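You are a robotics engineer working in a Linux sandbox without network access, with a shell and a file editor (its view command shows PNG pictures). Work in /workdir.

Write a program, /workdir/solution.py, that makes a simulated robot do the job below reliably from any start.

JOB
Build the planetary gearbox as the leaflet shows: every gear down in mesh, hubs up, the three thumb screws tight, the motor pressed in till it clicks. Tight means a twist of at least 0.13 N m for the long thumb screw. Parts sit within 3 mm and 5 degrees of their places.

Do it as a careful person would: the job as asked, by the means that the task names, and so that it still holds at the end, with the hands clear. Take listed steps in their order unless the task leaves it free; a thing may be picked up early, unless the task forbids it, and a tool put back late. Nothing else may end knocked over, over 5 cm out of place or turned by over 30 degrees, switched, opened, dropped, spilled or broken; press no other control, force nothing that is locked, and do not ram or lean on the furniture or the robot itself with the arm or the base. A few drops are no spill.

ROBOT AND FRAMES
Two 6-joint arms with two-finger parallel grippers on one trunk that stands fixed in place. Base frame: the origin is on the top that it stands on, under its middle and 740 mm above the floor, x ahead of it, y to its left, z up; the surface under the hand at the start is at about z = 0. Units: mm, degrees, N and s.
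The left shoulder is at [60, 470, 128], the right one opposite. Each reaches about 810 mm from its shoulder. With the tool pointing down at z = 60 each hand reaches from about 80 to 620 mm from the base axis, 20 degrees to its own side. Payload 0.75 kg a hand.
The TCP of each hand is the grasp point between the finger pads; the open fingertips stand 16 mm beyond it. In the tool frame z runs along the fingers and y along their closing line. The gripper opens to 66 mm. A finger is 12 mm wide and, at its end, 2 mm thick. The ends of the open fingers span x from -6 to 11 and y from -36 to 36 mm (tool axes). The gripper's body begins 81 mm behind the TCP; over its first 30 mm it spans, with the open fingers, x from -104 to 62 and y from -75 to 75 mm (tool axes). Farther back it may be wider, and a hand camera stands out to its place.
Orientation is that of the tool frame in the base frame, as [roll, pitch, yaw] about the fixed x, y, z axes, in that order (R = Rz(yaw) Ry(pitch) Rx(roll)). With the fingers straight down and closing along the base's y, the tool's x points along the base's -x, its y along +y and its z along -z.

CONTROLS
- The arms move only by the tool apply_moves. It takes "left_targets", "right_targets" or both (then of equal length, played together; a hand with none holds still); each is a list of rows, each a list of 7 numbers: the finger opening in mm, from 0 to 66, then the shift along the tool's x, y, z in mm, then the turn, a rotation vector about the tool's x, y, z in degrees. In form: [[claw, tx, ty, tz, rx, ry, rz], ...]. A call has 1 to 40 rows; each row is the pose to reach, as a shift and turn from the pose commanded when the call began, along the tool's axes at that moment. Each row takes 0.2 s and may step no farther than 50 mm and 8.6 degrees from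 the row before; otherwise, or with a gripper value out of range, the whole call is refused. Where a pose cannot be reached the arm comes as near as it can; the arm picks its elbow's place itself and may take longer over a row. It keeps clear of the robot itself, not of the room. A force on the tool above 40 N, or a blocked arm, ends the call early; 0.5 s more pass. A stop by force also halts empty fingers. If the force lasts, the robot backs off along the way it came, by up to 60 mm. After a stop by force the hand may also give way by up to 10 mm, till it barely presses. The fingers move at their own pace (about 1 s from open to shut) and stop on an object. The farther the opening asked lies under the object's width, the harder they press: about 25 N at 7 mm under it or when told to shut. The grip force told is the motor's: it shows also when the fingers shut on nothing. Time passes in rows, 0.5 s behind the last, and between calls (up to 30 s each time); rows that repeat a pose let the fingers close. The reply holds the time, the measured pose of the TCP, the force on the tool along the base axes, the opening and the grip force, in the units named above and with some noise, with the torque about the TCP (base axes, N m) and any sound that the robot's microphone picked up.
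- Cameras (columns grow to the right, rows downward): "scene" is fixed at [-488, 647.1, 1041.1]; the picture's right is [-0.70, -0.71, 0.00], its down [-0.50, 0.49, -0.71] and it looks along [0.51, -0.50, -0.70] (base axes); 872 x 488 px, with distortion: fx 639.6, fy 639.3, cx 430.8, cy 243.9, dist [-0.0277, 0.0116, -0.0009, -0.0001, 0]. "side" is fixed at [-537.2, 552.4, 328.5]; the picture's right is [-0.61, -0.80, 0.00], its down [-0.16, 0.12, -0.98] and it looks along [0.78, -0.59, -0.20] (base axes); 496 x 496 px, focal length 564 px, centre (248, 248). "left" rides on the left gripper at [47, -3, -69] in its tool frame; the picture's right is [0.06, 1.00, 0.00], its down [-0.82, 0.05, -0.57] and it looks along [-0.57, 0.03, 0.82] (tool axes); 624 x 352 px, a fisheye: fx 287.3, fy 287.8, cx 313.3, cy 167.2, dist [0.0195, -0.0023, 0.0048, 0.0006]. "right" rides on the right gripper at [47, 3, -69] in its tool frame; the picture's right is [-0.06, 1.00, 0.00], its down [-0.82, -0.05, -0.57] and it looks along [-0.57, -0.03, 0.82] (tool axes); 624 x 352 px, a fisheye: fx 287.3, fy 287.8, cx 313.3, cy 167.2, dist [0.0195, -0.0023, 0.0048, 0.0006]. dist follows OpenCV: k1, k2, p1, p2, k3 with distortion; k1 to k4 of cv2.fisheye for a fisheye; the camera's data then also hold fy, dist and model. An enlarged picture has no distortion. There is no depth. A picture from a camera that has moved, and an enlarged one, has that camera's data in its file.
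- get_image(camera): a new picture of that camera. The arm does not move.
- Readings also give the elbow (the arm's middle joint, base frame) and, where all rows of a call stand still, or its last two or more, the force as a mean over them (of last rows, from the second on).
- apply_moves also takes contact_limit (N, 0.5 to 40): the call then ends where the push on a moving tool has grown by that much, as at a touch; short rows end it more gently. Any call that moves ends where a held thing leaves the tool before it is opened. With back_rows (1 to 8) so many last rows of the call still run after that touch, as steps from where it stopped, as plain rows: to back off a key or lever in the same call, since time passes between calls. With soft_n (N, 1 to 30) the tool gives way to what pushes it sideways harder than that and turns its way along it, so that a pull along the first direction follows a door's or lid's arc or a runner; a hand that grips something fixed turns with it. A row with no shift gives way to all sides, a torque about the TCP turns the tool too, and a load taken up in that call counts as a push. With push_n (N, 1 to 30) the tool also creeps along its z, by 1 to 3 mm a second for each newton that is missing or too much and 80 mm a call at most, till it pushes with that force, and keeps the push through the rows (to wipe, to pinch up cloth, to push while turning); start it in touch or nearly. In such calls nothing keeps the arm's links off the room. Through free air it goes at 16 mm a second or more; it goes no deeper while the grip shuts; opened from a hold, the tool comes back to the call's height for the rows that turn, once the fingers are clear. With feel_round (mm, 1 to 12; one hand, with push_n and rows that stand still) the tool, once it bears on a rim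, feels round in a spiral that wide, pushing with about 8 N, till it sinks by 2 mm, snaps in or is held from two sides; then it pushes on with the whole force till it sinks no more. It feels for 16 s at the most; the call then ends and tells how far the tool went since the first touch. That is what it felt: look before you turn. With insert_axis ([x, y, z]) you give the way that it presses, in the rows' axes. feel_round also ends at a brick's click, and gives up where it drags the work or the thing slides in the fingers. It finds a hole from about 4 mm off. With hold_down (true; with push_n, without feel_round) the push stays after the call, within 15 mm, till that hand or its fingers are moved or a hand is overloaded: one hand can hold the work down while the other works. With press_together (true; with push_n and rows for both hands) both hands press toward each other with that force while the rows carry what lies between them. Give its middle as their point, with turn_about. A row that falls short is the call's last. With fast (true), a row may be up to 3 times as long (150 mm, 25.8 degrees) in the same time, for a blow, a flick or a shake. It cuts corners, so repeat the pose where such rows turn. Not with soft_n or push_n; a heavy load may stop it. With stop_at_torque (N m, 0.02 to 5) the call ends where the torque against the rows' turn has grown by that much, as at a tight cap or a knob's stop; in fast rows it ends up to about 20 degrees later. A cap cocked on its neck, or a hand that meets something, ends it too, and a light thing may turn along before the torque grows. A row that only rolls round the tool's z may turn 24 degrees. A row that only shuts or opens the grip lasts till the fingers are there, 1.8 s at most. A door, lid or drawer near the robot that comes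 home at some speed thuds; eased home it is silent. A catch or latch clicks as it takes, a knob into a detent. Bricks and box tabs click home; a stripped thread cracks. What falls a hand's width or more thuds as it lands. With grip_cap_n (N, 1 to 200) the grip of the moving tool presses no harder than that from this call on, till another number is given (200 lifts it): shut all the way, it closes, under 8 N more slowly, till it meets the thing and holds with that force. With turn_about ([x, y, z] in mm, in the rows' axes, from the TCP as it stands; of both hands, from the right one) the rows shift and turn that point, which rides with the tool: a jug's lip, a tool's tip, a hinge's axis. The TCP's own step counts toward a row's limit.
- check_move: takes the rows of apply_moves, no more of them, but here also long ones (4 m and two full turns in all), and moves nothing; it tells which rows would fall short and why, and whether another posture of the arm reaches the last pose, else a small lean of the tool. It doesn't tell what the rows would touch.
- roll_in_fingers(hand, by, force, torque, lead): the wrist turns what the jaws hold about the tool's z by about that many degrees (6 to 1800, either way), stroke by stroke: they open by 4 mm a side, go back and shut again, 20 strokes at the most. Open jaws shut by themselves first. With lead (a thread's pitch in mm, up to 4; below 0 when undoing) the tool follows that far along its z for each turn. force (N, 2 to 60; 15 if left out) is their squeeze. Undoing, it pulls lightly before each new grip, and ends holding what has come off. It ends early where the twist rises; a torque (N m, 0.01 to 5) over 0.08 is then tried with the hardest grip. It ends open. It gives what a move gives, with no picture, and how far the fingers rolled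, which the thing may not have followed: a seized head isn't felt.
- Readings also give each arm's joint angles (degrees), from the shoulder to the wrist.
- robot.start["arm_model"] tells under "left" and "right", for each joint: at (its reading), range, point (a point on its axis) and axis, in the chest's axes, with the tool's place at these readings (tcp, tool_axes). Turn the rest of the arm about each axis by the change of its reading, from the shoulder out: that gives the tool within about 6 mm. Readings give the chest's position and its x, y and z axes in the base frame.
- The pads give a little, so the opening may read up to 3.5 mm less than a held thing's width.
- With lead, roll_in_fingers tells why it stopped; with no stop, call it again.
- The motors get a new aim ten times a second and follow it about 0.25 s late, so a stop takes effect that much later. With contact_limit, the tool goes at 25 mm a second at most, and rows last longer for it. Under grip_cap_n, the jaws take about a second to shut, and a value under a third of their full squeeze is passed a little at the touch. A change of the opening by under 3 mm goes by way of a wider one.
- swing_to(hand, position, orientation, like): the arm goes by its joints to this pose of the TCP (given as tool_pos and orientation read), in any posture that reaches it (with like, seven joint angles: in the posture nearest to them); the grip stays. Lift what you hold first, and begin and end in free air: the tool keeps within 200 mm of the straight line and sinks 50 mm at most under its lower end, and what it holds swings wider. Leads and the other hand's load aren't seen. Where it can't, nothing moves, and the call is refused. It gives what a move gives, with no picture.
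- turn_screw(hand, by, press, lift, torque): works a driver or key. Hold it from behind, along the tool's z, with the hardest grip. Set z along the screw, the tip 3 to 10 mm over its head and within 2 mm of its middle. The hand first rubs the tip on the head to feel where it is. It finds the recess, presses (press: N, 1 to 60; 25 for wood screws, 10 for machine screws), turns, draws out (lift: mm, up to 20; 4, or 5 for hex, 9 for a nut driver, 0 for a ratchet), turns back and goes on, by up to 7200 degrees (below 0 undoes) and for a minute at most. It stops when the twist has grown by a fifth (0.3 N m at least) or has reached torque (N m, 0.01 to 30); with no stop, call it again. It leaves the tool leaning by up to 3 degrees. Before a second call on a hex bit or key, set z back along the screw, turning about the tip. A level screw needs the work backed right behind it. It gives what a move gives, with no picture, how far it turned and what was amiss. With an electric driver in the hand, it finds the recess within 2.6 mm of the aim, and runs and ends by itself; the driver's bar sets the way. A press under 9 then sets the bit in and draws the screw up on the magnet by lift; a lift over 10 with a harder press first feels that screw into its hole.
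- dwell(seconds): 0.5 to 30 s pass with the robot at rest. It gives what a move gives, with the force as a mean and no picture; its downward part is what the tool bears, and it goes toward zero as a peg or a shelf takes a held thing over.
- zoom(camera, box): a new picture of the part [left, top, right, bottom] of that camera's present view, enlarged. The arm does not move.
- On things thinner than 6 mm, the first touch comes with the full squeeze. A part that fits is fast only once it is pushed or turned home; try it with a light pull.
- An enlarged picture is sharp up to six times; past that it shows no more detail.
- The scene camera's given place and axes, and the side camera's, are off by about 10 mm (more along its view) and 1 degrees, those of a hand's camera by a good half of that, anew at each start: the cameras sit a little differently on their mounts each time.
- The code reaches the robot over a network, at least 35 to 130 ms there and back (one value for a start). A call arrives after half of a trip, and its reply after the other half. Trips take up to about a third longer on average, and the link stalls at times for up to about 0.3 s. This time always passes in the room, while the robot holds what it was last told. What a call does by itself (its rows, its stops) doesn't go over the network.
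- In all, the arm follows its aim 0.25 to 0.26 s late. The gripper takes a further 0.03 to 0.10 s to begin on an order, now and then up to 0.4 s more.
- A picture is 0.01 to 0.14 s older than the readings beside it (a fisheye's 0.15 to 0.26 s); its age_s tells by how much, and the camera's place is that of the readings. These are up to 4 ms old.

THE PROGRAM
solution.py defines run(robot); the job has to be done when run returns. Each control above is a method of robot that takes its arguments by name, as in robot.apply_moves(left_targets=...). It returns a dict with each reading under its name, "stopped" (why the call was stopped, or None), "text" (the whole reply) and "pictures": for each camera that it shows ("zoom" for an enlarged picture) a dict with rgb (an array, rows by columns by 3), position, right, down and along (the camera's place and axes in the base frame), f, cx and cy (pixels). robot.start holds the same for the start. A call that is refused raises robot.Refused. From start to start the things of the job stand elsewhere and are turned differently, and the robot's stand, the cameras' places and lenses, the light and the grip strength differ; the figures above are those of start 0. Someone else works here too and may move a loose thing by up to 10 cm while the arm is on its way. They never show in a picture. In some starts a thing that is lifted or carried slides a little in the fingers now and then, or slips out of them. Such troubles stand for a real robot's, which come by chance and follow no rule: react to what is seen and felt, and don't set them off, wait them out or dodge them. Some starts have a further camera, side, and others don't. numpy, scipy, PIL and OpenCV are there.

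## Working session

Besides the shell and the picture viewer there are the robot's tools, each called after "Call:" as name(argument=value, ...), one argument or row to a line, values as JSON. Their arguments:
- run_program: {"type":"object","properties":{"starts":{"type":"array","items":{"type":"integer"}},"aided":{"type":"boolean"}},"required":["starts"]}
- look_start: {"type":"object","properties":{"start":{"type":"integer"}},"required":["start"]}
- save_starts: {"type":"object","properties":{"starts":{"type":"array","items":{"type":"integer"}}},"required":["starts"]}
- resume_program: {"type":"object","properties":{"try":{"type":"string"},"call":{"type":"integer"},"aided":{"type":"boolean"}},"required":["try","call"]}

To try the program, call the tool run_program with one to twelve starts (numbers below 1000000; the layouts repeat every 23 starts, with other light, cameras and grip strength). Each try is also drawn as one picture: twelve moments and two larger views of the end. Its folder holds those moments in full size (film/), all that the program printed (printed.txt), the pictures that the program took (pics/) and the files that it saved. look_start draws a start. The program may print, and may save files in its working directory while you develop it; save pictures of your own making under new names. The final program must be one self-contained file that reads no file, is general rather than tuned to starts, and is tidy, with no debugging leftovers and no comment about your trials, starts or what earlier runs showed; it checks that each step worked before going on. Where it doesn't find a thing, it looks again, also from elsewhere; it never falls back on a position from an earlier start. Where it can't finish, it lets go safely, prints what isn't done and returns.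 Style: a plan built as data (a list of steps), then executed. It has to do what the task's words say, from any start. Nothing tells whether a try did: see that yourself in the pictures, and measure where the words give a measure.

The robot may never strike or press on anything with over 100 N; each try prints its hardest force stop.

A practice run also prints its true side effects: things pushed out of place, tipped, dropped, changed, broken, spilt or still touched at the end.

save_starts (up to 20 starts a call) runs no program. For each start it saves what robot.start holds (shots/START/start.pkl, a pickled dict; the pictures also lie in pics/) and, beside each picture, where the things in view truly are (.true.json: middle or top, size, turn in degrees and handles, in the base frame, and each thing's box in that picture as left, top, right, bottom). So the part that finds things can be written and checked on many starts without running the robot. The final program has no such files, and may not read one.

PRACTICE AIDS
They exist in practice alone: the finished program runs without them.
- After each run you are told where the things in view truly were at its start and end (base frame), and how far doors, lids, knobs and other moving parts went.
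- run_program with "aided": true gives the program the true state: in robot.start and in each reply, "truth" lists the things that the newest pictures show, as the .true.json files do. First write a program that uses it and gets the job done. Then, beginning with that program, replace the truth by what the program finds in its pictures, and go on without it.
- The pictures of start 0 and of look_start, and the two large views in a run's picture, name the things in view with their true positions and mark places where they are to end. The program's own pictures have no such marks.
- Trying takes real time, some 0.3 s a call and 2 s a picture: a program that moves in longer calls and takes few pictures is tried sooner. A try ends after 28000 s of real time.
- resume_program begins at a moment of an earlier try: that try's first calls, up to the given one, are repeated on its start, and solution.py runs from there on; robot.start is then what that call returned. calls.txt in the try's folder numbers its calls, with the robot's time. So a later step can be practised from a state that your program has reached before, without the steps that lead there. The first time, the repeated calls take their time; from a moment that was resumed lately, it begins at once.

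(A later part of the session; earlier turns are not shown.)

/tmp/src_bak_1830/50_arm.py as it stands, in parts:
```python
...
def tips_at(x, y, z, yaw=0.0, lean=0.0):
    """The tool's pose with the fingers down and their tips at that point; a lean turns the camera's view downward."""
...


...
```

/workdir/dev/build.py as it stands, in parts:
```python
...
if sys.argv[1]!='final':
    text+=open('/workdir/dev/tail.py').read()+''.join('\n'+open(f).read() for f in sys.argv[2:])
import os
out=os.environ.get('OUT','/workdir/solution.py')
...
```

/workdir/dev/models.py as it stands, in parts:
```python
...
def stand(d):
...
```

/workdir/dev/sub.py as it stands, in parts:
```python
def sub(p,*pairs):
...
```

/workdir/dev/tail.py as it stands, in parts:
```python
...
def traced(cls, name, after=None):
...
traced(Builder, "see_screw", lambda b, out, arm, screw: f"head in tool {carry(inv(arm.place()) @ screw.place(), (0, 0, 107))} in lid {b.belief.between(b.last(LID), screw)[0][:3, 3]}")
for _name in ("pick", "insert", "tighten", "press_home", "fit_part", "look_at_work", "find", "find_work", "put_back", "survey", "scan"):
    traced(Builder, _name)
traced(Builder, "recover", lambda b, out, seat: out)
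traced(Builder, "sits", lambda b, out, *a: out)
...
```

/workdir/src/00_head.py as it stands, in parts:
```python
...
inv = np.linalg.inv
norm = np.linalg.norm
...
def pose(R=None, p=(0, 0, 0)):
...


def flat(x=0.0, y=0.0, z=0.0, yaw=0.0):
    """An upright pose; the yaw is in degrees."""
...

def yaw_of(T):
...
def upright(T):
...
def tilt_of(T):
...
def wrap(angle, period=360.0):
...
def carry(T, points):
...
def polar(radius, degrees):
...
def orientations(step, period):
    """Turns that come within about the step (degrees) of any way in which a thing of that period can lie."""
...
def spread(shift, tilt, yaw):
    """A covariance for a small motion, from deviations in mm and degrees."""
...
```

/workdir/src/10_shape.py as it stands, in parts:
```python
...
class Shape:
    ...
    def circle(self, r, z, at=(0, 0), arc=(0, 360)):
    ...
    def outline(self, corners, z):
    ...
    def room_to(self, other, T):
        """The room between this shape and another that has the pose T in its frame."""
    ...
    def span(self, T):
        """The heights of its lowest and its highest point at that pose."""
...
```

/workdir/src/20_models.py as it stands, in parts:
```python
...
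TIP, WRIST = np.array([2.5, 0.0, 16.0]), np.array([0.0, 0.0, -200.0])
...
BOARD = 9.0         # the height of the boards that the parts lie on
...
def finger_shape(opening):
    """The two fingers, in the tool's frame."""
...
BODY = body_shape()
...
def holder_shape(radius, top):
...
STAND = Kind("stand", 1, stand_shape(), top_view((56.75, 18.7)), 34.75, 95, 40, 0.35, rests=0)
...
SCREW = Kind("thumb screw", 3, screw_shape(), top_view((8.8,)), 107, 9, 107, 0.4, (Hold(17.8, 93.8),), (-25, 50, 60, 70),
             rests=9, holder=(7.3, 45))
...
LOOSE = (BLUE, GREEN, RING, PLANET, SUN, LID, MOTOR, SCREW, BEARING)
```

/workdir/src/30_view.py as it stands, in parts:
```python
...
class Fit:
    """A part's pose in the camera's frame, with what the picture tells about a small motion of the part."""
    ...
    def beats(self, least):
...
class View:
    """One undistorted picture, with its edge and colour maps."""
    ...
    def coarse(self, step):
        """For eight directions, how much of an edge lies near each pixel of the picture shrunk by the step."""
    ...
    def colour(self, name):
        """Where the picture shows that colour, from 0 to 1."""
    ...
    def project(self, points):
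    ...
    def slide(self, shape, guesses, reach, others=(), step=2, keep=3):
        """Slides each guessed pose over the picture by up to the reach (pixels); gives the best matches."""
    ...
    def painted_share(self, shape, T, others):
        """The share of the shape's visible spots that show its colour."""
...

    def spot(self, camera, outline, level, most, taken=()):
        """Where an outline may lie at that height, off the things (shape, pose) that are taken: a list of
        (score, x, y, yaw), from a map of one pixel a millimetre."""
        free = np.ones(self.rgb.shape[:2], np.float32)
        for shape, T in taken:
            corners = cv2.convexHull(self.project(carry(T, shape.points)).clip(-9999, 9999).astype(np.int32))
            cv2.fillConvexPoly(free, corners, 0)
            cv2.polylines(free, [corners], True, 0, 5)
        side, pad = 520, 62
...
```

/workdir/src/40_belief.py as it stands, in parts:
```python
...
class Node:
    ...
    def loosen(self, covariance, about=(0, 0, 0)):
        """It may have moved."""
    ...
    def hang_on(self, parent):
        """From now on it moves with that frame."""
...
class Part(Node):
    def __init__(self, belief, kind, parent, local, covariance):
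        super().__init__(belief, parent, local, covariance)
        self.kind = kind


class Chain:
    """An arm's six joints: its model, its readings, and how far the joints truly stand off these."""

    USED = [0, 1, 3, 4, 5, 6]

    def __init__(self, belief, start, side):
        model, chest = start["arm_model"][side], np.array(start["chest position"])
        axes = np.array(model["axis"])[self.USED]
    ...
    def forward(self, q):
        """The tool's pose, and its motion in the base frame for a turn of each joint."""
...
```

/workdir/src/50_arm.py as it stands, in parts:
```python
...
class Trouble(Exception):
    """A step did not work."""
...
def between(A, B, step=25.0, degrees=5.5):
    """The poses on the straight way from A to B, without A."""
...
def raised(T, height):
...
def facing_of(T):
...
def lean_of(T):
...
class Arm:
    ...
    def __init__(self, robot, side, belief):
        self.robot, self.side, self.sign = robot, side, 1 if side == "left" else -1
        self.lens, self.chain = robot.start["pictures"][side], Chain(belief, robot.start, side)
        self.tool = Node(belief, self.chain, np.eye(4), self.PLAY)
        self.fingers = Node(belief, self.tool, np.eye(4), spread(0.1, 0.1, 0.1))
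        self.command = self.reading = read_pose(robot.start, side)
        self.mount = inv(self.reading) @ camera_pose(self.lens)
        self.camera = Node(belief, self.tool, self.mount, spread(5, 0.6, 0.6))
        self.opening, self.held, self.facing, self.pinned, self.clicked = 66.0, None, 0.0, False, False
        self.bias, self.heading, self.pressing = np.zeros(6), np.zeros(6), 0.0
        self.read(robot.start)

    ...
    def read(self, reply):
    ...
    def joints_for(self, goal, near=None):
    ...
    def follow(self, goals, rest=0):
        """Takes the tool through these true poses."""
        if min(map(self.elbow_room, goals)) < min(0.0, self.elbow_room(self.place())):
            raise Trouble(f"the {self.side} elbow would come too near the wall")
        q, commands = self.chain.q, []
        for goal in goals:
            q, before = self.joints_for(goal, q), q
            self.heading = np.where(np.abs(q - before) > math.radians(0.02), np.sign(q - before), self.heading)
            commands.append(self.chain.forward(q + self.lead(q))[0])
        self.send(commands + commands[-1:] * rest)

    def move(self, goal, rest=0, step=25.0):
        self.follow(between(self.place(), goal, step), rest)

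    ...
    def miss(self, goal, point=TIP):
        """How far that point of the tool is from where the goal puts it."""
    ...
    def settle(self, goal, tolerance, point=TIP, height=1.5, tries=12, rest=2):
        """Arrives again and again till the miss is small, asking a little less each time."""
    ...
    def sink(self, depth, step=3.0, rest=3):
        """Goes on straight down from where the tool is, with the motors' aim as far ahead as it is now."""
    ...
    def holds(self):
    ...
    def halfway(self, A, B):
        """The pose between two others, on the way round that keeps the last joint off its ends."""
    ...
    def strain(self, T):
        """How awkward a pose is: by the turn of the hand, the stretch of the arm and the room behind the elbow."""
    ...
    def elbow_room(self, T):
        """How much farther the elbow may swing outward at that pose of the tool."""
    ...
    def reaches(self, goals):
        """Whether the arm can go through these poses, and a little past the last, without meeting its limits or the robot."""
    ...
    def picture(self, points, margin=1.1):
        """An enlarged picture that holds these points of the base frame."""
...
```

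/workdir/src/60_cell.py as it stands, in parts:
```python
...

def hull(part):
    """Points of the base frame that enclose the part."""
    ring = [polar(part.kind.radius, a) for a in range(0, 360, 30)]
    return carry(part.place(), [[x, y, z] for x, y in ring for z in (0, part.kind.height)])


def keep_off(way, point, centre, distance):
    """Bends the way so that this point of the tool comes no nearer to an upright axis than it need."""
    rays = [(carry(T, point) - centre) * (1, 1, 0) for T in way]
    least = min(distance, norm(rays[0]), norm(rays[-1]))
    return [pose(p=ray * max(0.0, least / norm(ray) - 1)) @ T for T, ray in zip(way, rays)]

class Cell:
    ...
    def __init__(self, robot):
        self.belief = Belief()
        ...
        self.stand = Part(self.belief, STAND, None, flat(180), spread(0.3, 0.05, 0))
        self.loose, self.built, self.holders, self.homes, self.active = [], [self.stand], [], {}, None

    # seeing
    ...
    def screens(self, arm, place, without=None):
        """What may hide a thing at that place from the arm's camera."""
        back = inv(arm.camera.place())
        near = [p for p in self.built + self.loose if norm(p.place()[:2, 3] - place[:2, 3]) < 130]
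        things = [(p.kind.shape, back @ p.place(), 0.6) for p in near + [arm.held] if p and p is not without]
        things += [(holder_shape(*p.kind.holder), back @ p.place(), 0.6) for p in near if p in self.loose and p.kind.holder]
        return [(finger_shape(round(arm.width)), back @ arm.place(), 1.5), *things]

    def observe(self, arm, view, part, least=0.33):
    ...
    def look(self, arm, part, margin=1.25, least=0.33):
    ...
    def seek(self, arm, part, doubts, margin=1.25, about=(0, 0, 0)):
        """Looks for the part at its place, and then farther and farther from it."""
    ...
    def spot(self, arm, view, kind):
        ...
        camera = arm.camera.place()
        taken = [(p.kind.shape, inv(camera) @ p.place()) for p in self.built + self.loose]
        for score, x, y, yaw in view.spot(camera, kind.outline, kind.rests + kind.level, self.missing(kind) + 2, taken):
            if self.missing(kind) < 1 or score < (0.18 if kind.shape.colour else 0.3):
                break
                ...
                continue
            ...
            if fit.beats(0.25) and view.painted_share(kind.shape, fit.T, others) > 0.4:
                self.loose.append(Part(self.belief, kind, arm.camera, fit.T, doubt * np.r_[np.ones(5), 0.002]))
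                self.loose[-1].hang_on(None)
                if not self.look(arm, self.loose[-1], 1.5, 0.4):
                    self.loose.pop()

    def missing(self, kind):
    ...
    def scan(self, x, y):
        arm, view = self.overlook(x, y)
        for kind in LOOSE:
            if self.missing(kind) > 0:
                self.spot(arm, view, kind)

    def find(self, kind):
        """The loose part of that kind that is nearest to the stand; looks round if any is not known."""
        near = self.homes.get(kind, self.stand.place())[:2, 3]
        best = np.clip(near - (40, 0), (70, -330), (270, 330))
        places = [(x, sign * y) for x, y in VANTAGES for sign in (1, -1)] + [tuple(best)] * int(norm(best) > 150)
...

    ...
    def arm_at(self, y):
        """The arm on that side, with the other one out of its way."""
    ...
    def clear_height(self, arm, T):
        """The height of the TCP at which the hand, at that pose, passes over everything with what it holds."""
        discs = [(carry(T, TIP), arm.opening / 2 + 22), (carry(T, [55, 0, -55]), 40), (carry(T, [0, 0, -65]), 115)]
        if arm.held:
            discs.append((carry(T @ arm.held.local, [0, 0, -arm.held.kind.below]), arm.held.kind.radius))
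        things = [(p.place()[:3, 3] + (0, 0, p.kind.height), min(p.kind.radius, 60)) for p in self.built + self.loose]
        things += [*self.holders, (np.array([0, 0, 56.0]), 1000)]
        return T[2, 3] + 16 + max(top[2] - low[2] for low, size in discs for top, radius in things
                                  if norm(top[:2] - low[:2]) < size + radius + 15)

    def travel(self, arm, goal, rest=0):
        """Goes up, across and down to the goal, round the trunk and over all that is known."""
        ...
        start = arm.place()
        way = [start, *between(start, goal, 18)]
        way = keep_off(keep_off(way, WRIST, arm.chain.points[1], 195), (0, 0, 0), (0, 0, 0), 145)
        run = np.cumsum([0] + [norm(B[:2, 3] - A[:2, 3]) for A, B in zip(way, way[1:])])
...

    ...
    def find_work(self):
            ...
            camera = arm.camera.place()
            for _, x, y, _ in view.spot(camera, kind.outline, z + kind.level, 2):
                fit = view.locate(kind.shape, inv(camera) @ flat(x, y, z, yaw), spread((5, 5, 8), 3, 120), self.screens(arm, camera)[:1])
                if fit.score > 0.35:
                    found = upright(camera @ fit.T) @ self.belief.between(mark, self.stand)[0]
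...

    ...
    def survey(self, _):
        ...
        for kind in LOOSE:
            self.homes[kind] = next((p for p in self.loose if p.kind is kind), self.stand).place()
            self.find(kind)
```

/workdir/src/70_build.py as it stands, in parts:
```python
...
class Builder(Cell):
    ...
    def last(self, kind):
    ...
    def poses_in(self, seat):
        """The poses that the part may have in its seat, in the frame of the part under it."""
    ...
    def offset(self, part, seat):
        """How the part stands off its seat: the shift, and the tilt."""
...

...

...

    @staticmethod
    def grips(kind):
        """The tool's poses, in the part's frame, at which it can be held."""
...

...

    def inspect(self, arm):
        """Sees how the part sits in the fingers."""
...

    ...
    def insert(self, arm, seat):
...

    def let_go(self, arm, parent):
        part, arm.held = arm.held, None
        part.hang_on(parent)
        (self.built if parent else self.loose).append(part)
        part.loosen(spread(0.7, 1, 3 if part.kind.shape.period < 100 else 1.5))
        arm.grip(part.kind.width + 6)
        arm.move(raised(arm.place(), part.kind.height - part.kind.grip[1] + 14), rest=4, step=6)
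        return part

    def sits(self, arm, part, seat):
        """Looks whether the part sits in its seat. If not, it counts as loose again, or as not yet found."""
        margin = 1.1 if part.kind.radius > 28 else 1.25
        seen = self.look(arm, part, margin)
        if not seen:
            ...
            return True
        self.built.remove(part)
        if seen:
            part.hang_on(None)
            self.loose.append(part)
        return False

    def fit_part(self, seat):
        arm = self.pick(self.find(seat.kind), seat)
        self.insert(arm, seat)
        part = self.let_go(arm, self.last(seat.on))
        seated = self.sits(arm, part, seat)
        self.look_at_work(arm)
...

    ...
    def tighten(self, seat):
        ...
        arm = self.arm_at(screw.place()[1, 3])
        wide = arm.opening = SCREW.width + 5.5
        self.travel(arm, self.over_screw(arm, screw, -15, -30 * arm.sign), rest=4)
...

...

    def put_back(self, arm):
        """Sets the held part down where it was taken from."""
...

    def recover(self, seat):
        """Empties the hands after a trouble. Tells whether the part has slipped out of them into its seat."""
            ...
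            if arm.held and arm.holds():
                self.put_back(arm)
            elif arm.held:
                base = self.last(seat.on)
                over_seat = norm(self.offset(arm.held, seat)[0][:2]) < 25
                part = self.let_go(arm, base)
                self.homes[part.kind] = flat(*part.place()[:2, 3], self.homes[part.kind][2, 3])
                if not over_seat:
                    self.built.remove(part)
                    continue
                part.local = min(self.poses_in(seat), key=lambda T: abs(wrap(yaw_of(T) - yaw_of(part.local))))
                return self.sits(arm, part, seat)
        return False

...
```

```bash
cd /workdir; cat > /tmp/e3.py <<'EOF'
import sys; sys.path.insert(0,'/workdir/dev')
from sub import sub
sub('src/50_arm.py',
('''        q, commands = self.chain.q, []
        for goal in [self.halfway(self.place(), goals[0]), *goals, flat(*6 * inward / norm(inward), -8) @ goals[-1]]:
            q = self.joints_for(goal, q)
            leeway = np.ptp(self.chain.limits, axis=1) / 2 - np.abs(q - self.chain.limits.mean(1))
            commands.append(self.chain.forward(q)[0])
            if len(commands) > 1 and (min(leeway.min() - 0.1, abs(q[4]) - 0.35) < 0 or self.elbow_room(goal) < 3):
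                return False
        commands = commands[1:]
''','''        q, commands = self.joints_for(self.halfway(self.place(), goals[0])), []
        for goal in [*goals, flat(*6 * inward / norm(inward), -8) @ goals[-1]]:
            q = self.joints_for(goal, q)
            leeway = np.ptp(self.chain.limits, axis=1) / 2 - np.abs(q - self.chain.limits.mean(1))
            if leeway.min() < 0.1 or q[4] < 0.35 or self.elbow_room(goal) < 3:
                return False
            commands.append(self.chain.forward(q)[0])
'''))

# ---- view
s=open('/workdir/src/30_view.py').read()
a=s.index('    def spot(self, camera')
s=s[:a]+'''    def search(self, shape, guesses, size, others):
        """Fits the model of a thing of that size which may have any of the guessed poses, or lie about its size beside them."""
        scale = min(1.0, 45 * guesses[0][2, 3] / (size * self.f))
        cx, cy = (self.centre + 0.5) * scale - 0.5
        small = View({"rgb": cv2.resize(self.rgb, None, fx=scale, fy=scale, interpolation=cv2.INTER_AREA),
                      "f": self.f * scale, "cx": cx, "cy": cy})
        starts = small.slide(shape, guesses, 45, others, step=2, keep=30)
        for view, keep in ((small, 6), (self, 1)):
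            fits = [view.fit(shape, T, spread(size / 8, 7, 7), others, reaches=(12, 7, 4, 3)) for T in starts]
            fits = sorted(fits, key=lambda fit: -fit.score * min(1.0, fit.count / 100))[:keep]
            starts = [fit.T for fit in fits]
        return fits[0] if fits else Fit(guesses[0], np.zeros((6, 6)), 0.0, 0)


class Plan(View):
    """A picture laid flat at some height, one pixel a millimetre, without the things (shape, pose) that are known."""

    SIDE, PAD = 520, 62

    def __init__(self, view, camera, level, known):
        free = np.ones(view.rgb.shape[:2], np.float32)
        for shape, T in known:
            corners = cv2.convexHull(view.project(carry(T, shape.points)).clip(-9999, 9999).astype(np.int32))
            cv2.fillConvexPoly(free, corners, 0)
            cv2.polylines(free, [corners], True, 0, 5)
        self.corner = camera[:2, 3] + camera[:2, 2] * (level - camera[2, 3]) / camera[2, 2] - self.SIDE / 2
        lens = np.array([[view.f, 0, view.centre[0]], [0, view.f, view.centre[1]], [0, 0, 1]])
        H = lens @ inv(camera)[:3] @ np.array([[1, 0, self.corner[0]], [0, 1, self.corner[1]], [0, 0, level], [0, 0, 1]])
        size = (self.SIDE, self.SIDE)
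        self.shown = cv2.warpPerspective(free, H, size, flags=cv2.WARP_INVERSE_MAP)
        rgb = cv2.warpPerspective(cv2.GaussianBlur(view.rgb, (0, 0), 0.7), H, size,
                                  flags=cv2.INTER_LINEAR | cv2.WARP_INVERSE_MAP, borderMode=cv2.BORDER_REFLECT)
        super().__init__({"rgb": rgb, "f": 1, "cx": 0, "cy": 0})

    def peaks(self, scores, most, apart):
        """The best scores with their pixels."""
        for _ in range(most):
            y, x = np.unravel_index(scores.argmax(), scores.shape)
            yield float(scores[y, x]), x, y
            cv2.circle(scores, (int(x), int(y)), int(apart), 0, -1)

    def spot(self, outline, most):
        """Where that outline may lie: a list of (score, x, y, yaw)."""
        side, pad = self.SIDE, self.PAD
        widen = np.ones((3, 3) if norm(outline.points, axis=1).max() > 20 else (1, 1))
        maps = np.pad([cv2.dilate(m, widen) * self.shown for m in self.coarse(1)], ((0, 0), (pad, pad), (pad, pad)))

        def mean_at(layers, points):
            return sum(m[y:y + side, x:x + side] for m, (x, y) in zip(layers, np.rint(points[:, :2]).astype(int) + pad)) / len(points)

        yaws, scores = np.arange(0, max(outline.period, 1), 6), []
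        for yaw in yaws:
            tangents = carry(flat(yaw=yaw), outline.tangents)
            bins = np.rint(np.arctan2(tangents[:, 0], -tangents[:, 1]) * 8 / math.pi).astype(int) % 8
            scores.append(mean_at((maps[b] for b in bins), carry(flat(yaw=yaw), outline.points)))
        best = np.max(scores, axis=0)
        if outline.colour:
            best *= mean_at(itertools.repeat(np.pad(self.colour(outline.colour) * self.shown, pad)), outline.paint)
        return [(score, *(self.corner + (x, y)), float(yaws[np.argmax([s[y, x] for s in scores])]))
                for score, x, y in self.peaks(best, most, 16)]

    def heaps(self, colour, size, most):
        """Where something of that size and colour may lie: a list of (score, x, y). Without a colour, edges that cross count."""
        if colour:
            scores = cv2.GaussianBlur(self.colour(colour) * self.shown, (0, 0), 0.6 * size)
        else:
            maps = np.array([cv2.GaussianBlur(m * self.shown, (0, 0), 0.5 * size) for m in self.coarse(1)])
            scores = np.sort(maps, axis=0)[:5].sum(0)
        return [(score, *(self.corner + (x, y))) for score, x, y in self.peaks(scores, most, 1.5 * size)]
'''
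open('/workdir/src/30_view.py','w').write(s)

# ---- belief
sub('src/40_belief.py',
('''        self.kind = kind
''','''        self.kind = kind

    def middle(self):
        return carry(self.place(), self.kind.middle)

    def holder(self):
        """The shape and pose of what it stands in, as a list, if it is of a kind that needs one."""
        stands = self.kind.holder and tilt_of(self.place()) < 10
        return [(holder_shape(*self.kind.holder), self.place())] if stands else []
'''))

# ---- cell
sub('src/60_cell.py',
('''def hull(part):
    """Points of the base frame that enclose the part."""
    ring = [polar(part.kind.radius, a) for a in range(0, 360, 30)]
    return carry(part.place(), [[x, y, z] for x, y in ring for z in (0, part.kind.height)])
''','''def hull(part):
    """Points of the base frame that enclose the part."""
    ring = [polar(part.kind.radius, a) for a in range(0, 360, 30)]
    return carry(part.place(), [[x, y, z] for x, y in ring for z in (0, part.kind.height)])


def resting(kind, R, point, ray):
    """The pose of a part, turned by R, with its middle on the ray through the point and its lowest spot at that point's height."""
    T = R @ pose(p=-kind.middle)
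    return pose(p=point - ray * kind.shape.span(T)[0] / ray[2]) @ T
'''),
('''        self.loose, self.built, self.holders, self.homes, self.active = [], [self.stand], [], {}, None
''','''        self.loose, self.built, self.holders, self.active = [], [self.stand], [], None
        self.homes, self.last_seen, self.front, self.upset = [], {}, 999.0, False

    def things(self, near, distance, without=None):
        """The shapes and poses of what stands within that distance of a point."""
        things = [(p.kind.shape, p.place()) for p in self.built + self.loose if p is not without]
        things += self.holders + [holder for p in self.loose for holder in p.holder()]
        return [(shape, T) for shape, T in things if norm(T[:2, 3] - near[:2]) < distance]
'''),
('''        near = [p for p in self.built + self.loose if norm(p.place()[:2, 3] - place[:2, 3]) < 130]
        things = [(p.kind.shape, back @ p.place(), 0.6) for p in near + [arm.held] if p and p is not without]
        things += [(holder_shape(*p.kind.holder), back @ p.place(), 0.6) for p in near if p in self.loose and p.kind.holder]
        return [(finger_shape(round(arm.width)), back @ arm.place(), 1.5), *things]
''','''        things = self.things(place[:3, 3], 130, without) + [(p.kind.shape, p.place()) for p in [arm.held] if p not in (None, without)]
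        return [(finger_shape(round(arm.width)), back @ arm.place(), 1.5), *((shape, back @ T, 0.6) for shape, T in things)]
'''),
('''        taken = [(p.kind.shape, inv(camera) @ p.place()) for p in self.built + self.loose]
        for score, x, y, yaw in view.spot(camera, kind.outline, kind.rests + kind.level, self.missing(kind) + 2, taken):
''','''        known = [(p.kind.shape, inv(camera) @ p.place()) for p in self.built + self.loose]
        for score, x, y, yaw in Plan(view, camera, kind.rests + kind.level, known).spot(kind.outline, self.missing(kind) + 2):
'''),
('''                self.loose.append(Part(self.belief, kind, arm.camera, fit.T, doubt * np.r_[np.ones(5), 0.002]))
                self.loose[-1].hang_on(None)
                if not self.look(arm, self.loose[-1], 1.5, 0.4):
                    self.loose.pop()
''','''                self.admit(arm, kind, fit, doubt * np.r_[np.ones(5), 0.002])

    def admit(self, arm, kind, fit, doubt):
        """Adds the part that the fit shows, if a closer picture bears it out."""
        self.loose.append(Part(self.belief, kind, arm.camera, fit.T, doubt))
        self.loose[-1].hang_on(None)
        if not self.look(arm, self.loose[-1], 1.5, kind.sure):
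            self.loose.pop()

    def hunt(self, arm, view, kind):
        """Adds a part of that kind that has fallen and may lie any way up, on the table or on the gearbox."""
        camera, fell = arm.camera.place(), self.last_seen[kind]
        known = [(shape, T) for shape, T, _ in self.screens(arm, camera)[:1]]
        known += [(shape, inv(camera) @ T) for shape, T in self.things(fell, 999) if kind.shape.colour in (None, shape.colour)]
        heaps = Plan(view, camera, BOARD + 10, known).heaps(kind.shape.colour, kind.size, 5)
        heaps = sorted(heaps, key=lambda heap: -heap[0] / (100 + norm(heap[1:] - fell[:2])))
        for _, x, y in [heap for heap in heaps if heap[0] > 0.03 and heap[1] < self.front + 20][:3]:
            if self.missing(kind) > 0:
                self.identify(arm, kind, np.array([x, y, BOARD + 10]), BOARD / 2)

    def identify(self, arm, kind, point, level):
        """Adds the part that lies at that level on the line of sight to the point, if there is one."""
        ray = point - arm.camera.place()[:3, 3]
        view = arm.picture(point + 2 * kind.size * np.array([[1, 0, 0], [0, 1, 0], [-1, 0, 0], [0, -1, 0]]))
        back, foot = inv(arm.camera.place()), point + ray * (level - point[2]) / ray[2]
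        guesses = [back @ resting(kind, R, foot, ray) for R in orientations(15, kind.shape.period)]
        others = self.screens(arm, pose(p=foot))
        fit = view.search(kind.shape, guesses, kind.size, others)
        if fit.beats(0.3) and view.painted_share(kind.shape, fit.T, others) > 0.4:
            self.admit(arm, kind, fit, spread(4, 3, 3))
'''),
('''        for kind in LOOSE:
            if self.missing(kind) > 0:
                self.spot(arm, view, kind)
''','''        for kind in LOOSE:
            if self.missing(kind) > 0 and self.upset:
                self.hunt(arm, view, kind)
            if self.missing(kind) > 0:
                self.spot(arm, view, kind)
'''),
('''        near = self.homes.get(kind, self.stand.place())[:2, 3]
''','''        near = self.last_seen.setdefault(kind, self.stand.middle())[:2]
'''),
('''        discs = [(carry(T, TIP), arm.opening / 2 + 22), (carry(T, [55, 0, -55]), 40), (carry(T, [0, 0, -65]), 115)]
        if arm.held:
            discs.append((carry(T @ arm.held.local, [0, 0, -arm.held.kind.below]), arm.held.kind.radius))
        things = [(p.place()[:3, 3] + (0, 0, p.kind.height), min(p.kind.radius, 60)) for p in self.built + self.loose]
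        things += [*self.holders, (np.array([0, 0, 56.0]), 1000)]
        return T[2, 3] + 16 + max(top[2] - low[2] for low, size in discs for top, radius in things
                                  if norm(top[:2] - low[:2]) < size + radius + 15)
''','''        points = [BODY.points[::2], finger_shape(round(arm.opening)).points[::6]]
        if arm.held:
            points.append(carry(arm.held.local, arm.held.kind.shape.points[::3]))
        points = carry(T, np.vstack(points))
        lift = 56 - points[:, 2].min()
        for shape, place in self.things(T[:3, 3], 330):
            solid = carry(place, shape.points)
            middle = solid.mean(0)
            over = norm(points[:, :2] - middle[:2], axis=1) < norm(solid[:, :2] - middle[:2], axis=1).max() + 25
            lift = (solid[:, 2].max() - points[over, 2]).max(initial=lift)
        return T[2, 3] + lift + 16

    def room(self, T, opening, floor, without=None):
        """How far the hand, at that pose, keeps from the table, the leaflet and all that is known."""
        fingers, body = finger_shape(round(opening)), carry(T, BODY.points)
        room = min(fingers.span(T)[0] - floor, body[:, 2].min() - BOARD, (self.front + 0.6 * body[:, 2] - body[:, 0]).min())
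        for shape, place in self.things(T[:3, 3], 260, without):
            if room > 0:
                room = min(room, BODY.room_to(shape, inv(T) @ place) - 3, fingers.room_to(shape, inv(T) @ place))
        return room
'''),
('''        way = [start, *between(start, goal, 18)]
''','''        halfway = arm.halfway(start, goal)
        way = [start, *between(start, halfway, 18), *between(halfway, goal, 18)]
'''),
('''            for _, x, y, _ in view.spot(camera, kind.outline, z + kind.level, 2):''','''            for _, x, y, _ in Plan(view, camera, z + kind.level, []).spot(kind.outline, 2):'''),
('''                if fit.score > 0.35:''','''                if fit.score > STAND.sure:'''),
('''            self.homes[kind] = next((p for p in self.loose if p.kind is kind), self.stand).place()
            self.find(kind)
''','''            self.last_seen[kind] = next((p for p in self.loose if p.kind is kind), self.stand).middle()
            self.find(kind)
        self.homes = [(p.kind, upright(p.place())) for p in self.loose]
        self.front = max(hull(p)[:, 0].max() for p in self.loose) + 30
'''))

s=open('/workdir/src/70_build.py').read()
a=s.index('    @staticmethod\n    def grips'); b=s.index('    def inspect(')
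s=s[:a]+'''    def grips(self, arm, part):
        """The grips that have room where the part lies, the least awkward first: (hold, lean, the tool in the part's frame)."""
        kind, place, options = part.kind, part.place(), []
        for hold, lean in itertools.product(kind.holds, {*range(-180, 180, 10), *kind.leans}):
            for grip in hold.grips(lean):
                take = place @ grip
                if lean_of(take) < 62 and abs(take[2, 1]) < 0.45:
                    cost = (lean - kind.leans[0]) ** 2 + 2 * max(0, lean_of(take) - 25) ** 2 + 500 * kind.holds.index(hold)
                    options.append((50 * cost + arm.strain(raised(take, 60)) + (200 * take[2, 1]) ** 2, hold, lean, grip))
        floor = min(BOARD, kind.shape.span(place)[0])
        for _, hold, lean, grip in sorted(options, key=lambda option: option[0]):
            take, wide = place @ grip, min(66.0, hold.width + 14)
            if (finger_shape(round(hold.width + 3)).room_to(kind.shape, inv(grip)) > 0.3
                    and self.room(take, hold.width + 3, floor, part) > 0.5
                    and all(self.room(raised(take, up), wide, floor) > 1 for up in (0, 12, 30))):
                yield hold, lean, grip

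    def choose_grip(self, arm, part, seat):
        """A hold, the tool's pose in the part's frame, and the way that the hand faces over the seat. That is None where
        the part lies so that it must be set upright first."""
        kind, base, spare = part.kind, self.last(seat.on).place(), None
        for hold, lean, grip in itertools.islice(self.grips(arm, part), 60):
            take, usual = part.place() @ grip, (hold, lean) == (kind.holds[0], kind.leans[0])
            puts = [base @ T @ grip for T in self.poses_in(seat)] if hold is kind.holds[0] and lean in kind.leans else []
            if (puts or not spare) and arm.reaches([raised(take, 60), take]):
                spare = spare or (hold, grip, None)
                for put in sorted(puts, key=arm.strain)[:3]:
                    if ((usual or self.room(put, hold.width + 6, BOARD) > 1) and arm.strain(raised(put, 40)) < 100 ** 2
                            and arm.reaches([raised(put, seat.gates[0] + 15), put])):
                        return hold, grip, facing_of(put)
        if not spare:
            raise Trouble(f"the {kind.name} is out of reach")
        return spare

    def resight(self, arm, part):
        """Sees a loose part anew. One that is gone from its place is forgotten."""
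        if not self.seek(arm, part, (spread((1, 1, 0.3), 0.3, 1.5), spread((7, 7, 1), 0.5, 20))):
            self.loose.remove(part)
            raise Trouble(f"the {part.kind.name} is no longer where it was")

    @staticmethod
    def overlap(part, T):
        """How far the part stands up past the fingertips at that pose of the tool."""
        return part.kind.shape.span(part.place())[1] - carry(T, TIP)[2]

    def pick(self, part, seat):
        kind, arm = part.kind, self.arm_at(part.middle()[1])
        self.last_seen[kind] = part.middle()
        arm.hold, grip, arm.facing = self.choose_grip(arm, part, seat)
        over = self.overlap(part, part.place() @ grip)
        arm.opening = min(66.0, arm.hold.width + 14)
        self.travel(arm, raised(part.place() @ grip, over + 22), rest=4)
        self.resight(arm, part)
        arm.settle(raised(part.place() @ grip, over + 2), 1.2, rest=4)
        self.resight(arm, part)
        goal = raised(part.place() @ grip, 0.4)
        arm.settle(goal, 0.8, height=0.6, tries=6)
        if norm(arm.miss(goal)) > 2.5:
            raise Trouble(f"the fingers did not get round the {kind.name}")
        arm.grip(arm.hold.width - 12, grip_cap_n=200)
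        self.loose.remove(part)
        self.holders += part.holder()
        arm.held, arm.clicked = part, False
        part.hang_on(arm.tool)
        part.loosen(spread((0.7, 0.7, 0.3), 1, 2), about=carry(inv(part.local), TIP))
        arm.move(raised(arm.place(), kind.draw + 12), rest=4, step=8)
        self.inspect(arm)
        return arm

'''+s[b:]
a=s.index('    def put_back('); b=s.index('    def recover(')
s=s[:a]+'''    def set_downs(self, arm):
        """The tool's poses at which the held part touches down, those that leave it nearest to upright first."""
        kind, grip = arm.held.kind, inv(arm.held.local)
        homes = [(other, T) for other, T in self.homes if T[1, 3] * arm.sign > 0]
        options = [T @ flat(yaw=a) @ grip for other, T in homes if other is kind and kind.holder for a in range(0, 360, 30)]
        spots = [np.r_[(A[:2, 3] + B[:2, 3]) / 2, BOARD] for (_, A), (_, B) in itertools.combinations_with_replacement(homes, 2)]
        taken = np.vstack([carry(T, shape.points[::9]) for shape, T in self.things(spots[0], 999)] + [np.zeros(3)])
        roomy = sorted(spots, key=lambda spot: -norm(taken[:, :2] - spot[:2], axis=1).min())
        for spot, facing, lean in itertools.product(roomy[:4], range(-90, 91, 30), range(-60, 61, 4)):
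            R = pose((tips_at(0, 0, 0, facing, lean) @ arm.held.local)[:3, :3])
            options.append(resting(kind, R, spot, np.array([0, 0, 1.0])) @ grip)
        least = 60 if kind.holder else 0
        return sorted(options, key=lambda T: arm.strain(raised(T, 60)) / 2000
                      + (abs(tilt_of(T @ arm.held.local) - least) + 9 if tilt_of(T @ arm.held.local) > 0.1 else 0))

    def set_down(self, arm):
        """Sets the held part down on its board and forgets it, as it may tip over or right itself."""
        part, kind, wide = arm.held, arm.held.kind, min(66.0, arm.hold.width + 14)
        for goal in self.set_downs(arm):
            place = goal @ part.local
            others = [(shape, T) for shape, T in self.things(place[:3, 3], 200) if norm(T[:3, 3] - place[:3, 3]) > 4]
            if (self.room(goal, wide, BOARD) > 0.5 and all(kind.shape.room_to(shape, inv(place) @ T) > 4 for shape, T in others)
                    and arm.reaches([raised(goal, 60), goal])):
                break
        else:
            raise Trouble(f"there is no room to set the {kind.name} down")
        self.travel(arm, raised(goal, kind.draw + 12), rest=4)
        arm.settle(raised(goal, kind.draw + 4), 0.8, part.local[:3, 3])
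        free = arm.push
        for _ in range(4):
            arm.sink(arm.miss(goal)[2] + 1)
            if arm.push > free + 3.5 or arm.miss(goal)[2] < 0.5:
                break
        self.forget(self.let_go(arm, wide))

    def forget(self, part):
        """The part has fallen somewhere near to where it was last known."""
        self.last_seen[part.kind], self.upset = part.middle(), True

'''+s[b:]
open('/workdir/src/70_build.py','w').write(s)
sub('src/70_build.py',
('''    def let_go(self, arm, parent):
        part, arm.held = arm.held, None
        part.hang_on(parent)
        (self.built if parent else self.loose).append(part)
        part.loosen(spread(0.7, 1, 3 if part.kind.shape.period < 100 else 1.5))
        arm.grip(part.kind.width + 6)
        arm.move(raised(arm.place(), part.kind.height - part.kind.grip[1] + 14), rest=4, step=6)
        return part
''','''    def let_go(self, arm, opening, parent=None):
        part, arm.held = arm.held, None
        part.hang_on(parent)
        part.loosen(spread(0.7, 1, 3 if part.kind.shape.period < 100 else 1.5))
        arm.grip(opening)
        arm.move(raised(arm.place(), self.overlap(part, arm.place()) + 14), rest=4, step=6)
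        return part
'''),
('''        margin = 1.1 if part.kind.radius > 28 else 1.25
''','''        self.built.append(part)
        margin = 1.1 if part.kind.radius > 28 else 1.25
'''),
('''        self.built.remove(part)
        if seen:
            part.hang_on(None)
''','''        self.built.remove(part)
        self.forget(part)
        if seen:
            part.hang_on(None)
'''),
('''        self.insert(arm, seat)
        part = self.let_go(arm, self.last(seat.on))
''','''        if arm.facing is None:
            raise Trouble(f"the {seat.kind.name} has not been got upright")
        self.insert(arm, seat)
        part = self.let_go(arm, arm.hold.width + 6, self.last(seat.on))
'''),
('''        wide = arm.opening = SCREW.width + 5.5''','''        wide = arm.opening = SCREW.holds[0].width + 5.5'''),
('''                self.put_back(arm)
            elif arm.held:
                base = self.last(seat.on)
                over_seat = norm(self.offset(arm.held, seat)[0][:2]) < 25
                part = self.let_go(arm, base)
                self.homes[part.kind] = flat(*part.place()[:2, 3], self.homes[part.kind][2, 3])
                if not over_seat:
                    self.built.remove(part)
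                    continue
                part.local = min(self.poses_in(seat), key=lambda T: abs(wrap(yaw_of(T) - yaw_of(part.local))))
                return self.sits(arm, part, seat)
''','''                self.set_down(arm)
            elif arm.held:
                part = self.let_go(arm, arm.hold.width + 6, self.last(seat.on))
                self.forget(part)
                if norm(self.offset(part, seat)[0][:2]) < 25:
                    part.local = min(self.poses_in(seat), key=lambda T: abs(wrap(yaw_of(T) - yaw_of(part.local))))
                    return self.sits(arm, part, seat)
'''),
('''                    self.put_back(arm)
                return''','''                    self.set_down(arm)
                return'''),
('tries=7','tries=10'))
sub('src/50_arm.py',
('''        self.opening, self.held, self.facing, self.pinned, self.clicked = 66.0, None, 0.0, False, False
''','''        self.opening, self.held, self.hold, self.facing, self.pinned, self.clicked = 66.0, None, None, 0.0, False, False
'''))
sub('dev/tail.py',('"find_work", "put_back", "survey"','"find_work", "set_down", "survey"'),
('''traced(Builder, "recover",''','''traced(Builder, "choose_grip", lambda b, out, arm, part, seat: f"w {out[0].width} lean in part {lean_of(out[1]):.0f} take {carry(part.place() @ out[1], TIP)} facing {facing_of(part.place() @ out[1]):.0f} lean {lean_of(part.place() @ out[1]):.0f} put facing {out[2]} cpu {time.process_time():.1f}")
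traced(Builder, "recover",'''))
EOF
python3 /tmp/e3.py && python3 dev/build.py dev dev/x_steps.py && timeout 400 python3 dev/mock.py | tail -8; grep "choose_grip\|TROUBLE" /tmp/mock/log.txt | cut -c1-150
```

```text
/workdir/solution.py 2090 lines
Stopped: no blue carrier is to be seen.
Not done: finding the stand and the parts; the bearing into the stand; the blue carrier into the bearing; the lower ring gear onto the stand; planet gear 1 onto the blue carrier; planet gear 2 onto the blue carrier; planet gear 3 onto the blue carrier; the green carrier between the planets; the upper ring gear onto the lower; planet gear 4 onto the green carrier; planet gear 5 onto the green carrier; planet gear 6 onto the green carrier; the sun gear between the planets; the lid onto the ring gears; thumb screw 1 through the lid; thumb screw 2 through the lid; thumb screw 3 through the lid; thumb screw 1 tight; thumb screw 2 tight; thumb screw 3 tight; the motor into the lid; the motor pressed home
cpu 226
ok
[84 0s]   TROUBLE in find : no blue carrier is to be seen
[168 0s]   TROUBLE in find : no blue carrier is to be seen
[252 0s]   TROUBLE in find : no blue carrier is to be seen
[336 0s]   TROUBLE in find : no blue carrier is to be seen
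[420 0s]   TROUBLE in find : no blue carrier is to be seen
[504 0s]   TROUBLE in find : no blue carrier is to be seen
[588 0s]   TROUBLE in find : no blue carrier is to be seen
[672 0s]   TROUBLE in find : no blue carrier is to be seen
[756 0s]   TROUBLE in find : no blue carrier is to be seen
[840 0s]   TROUBLE in find : no blue carrier is to be seen
```

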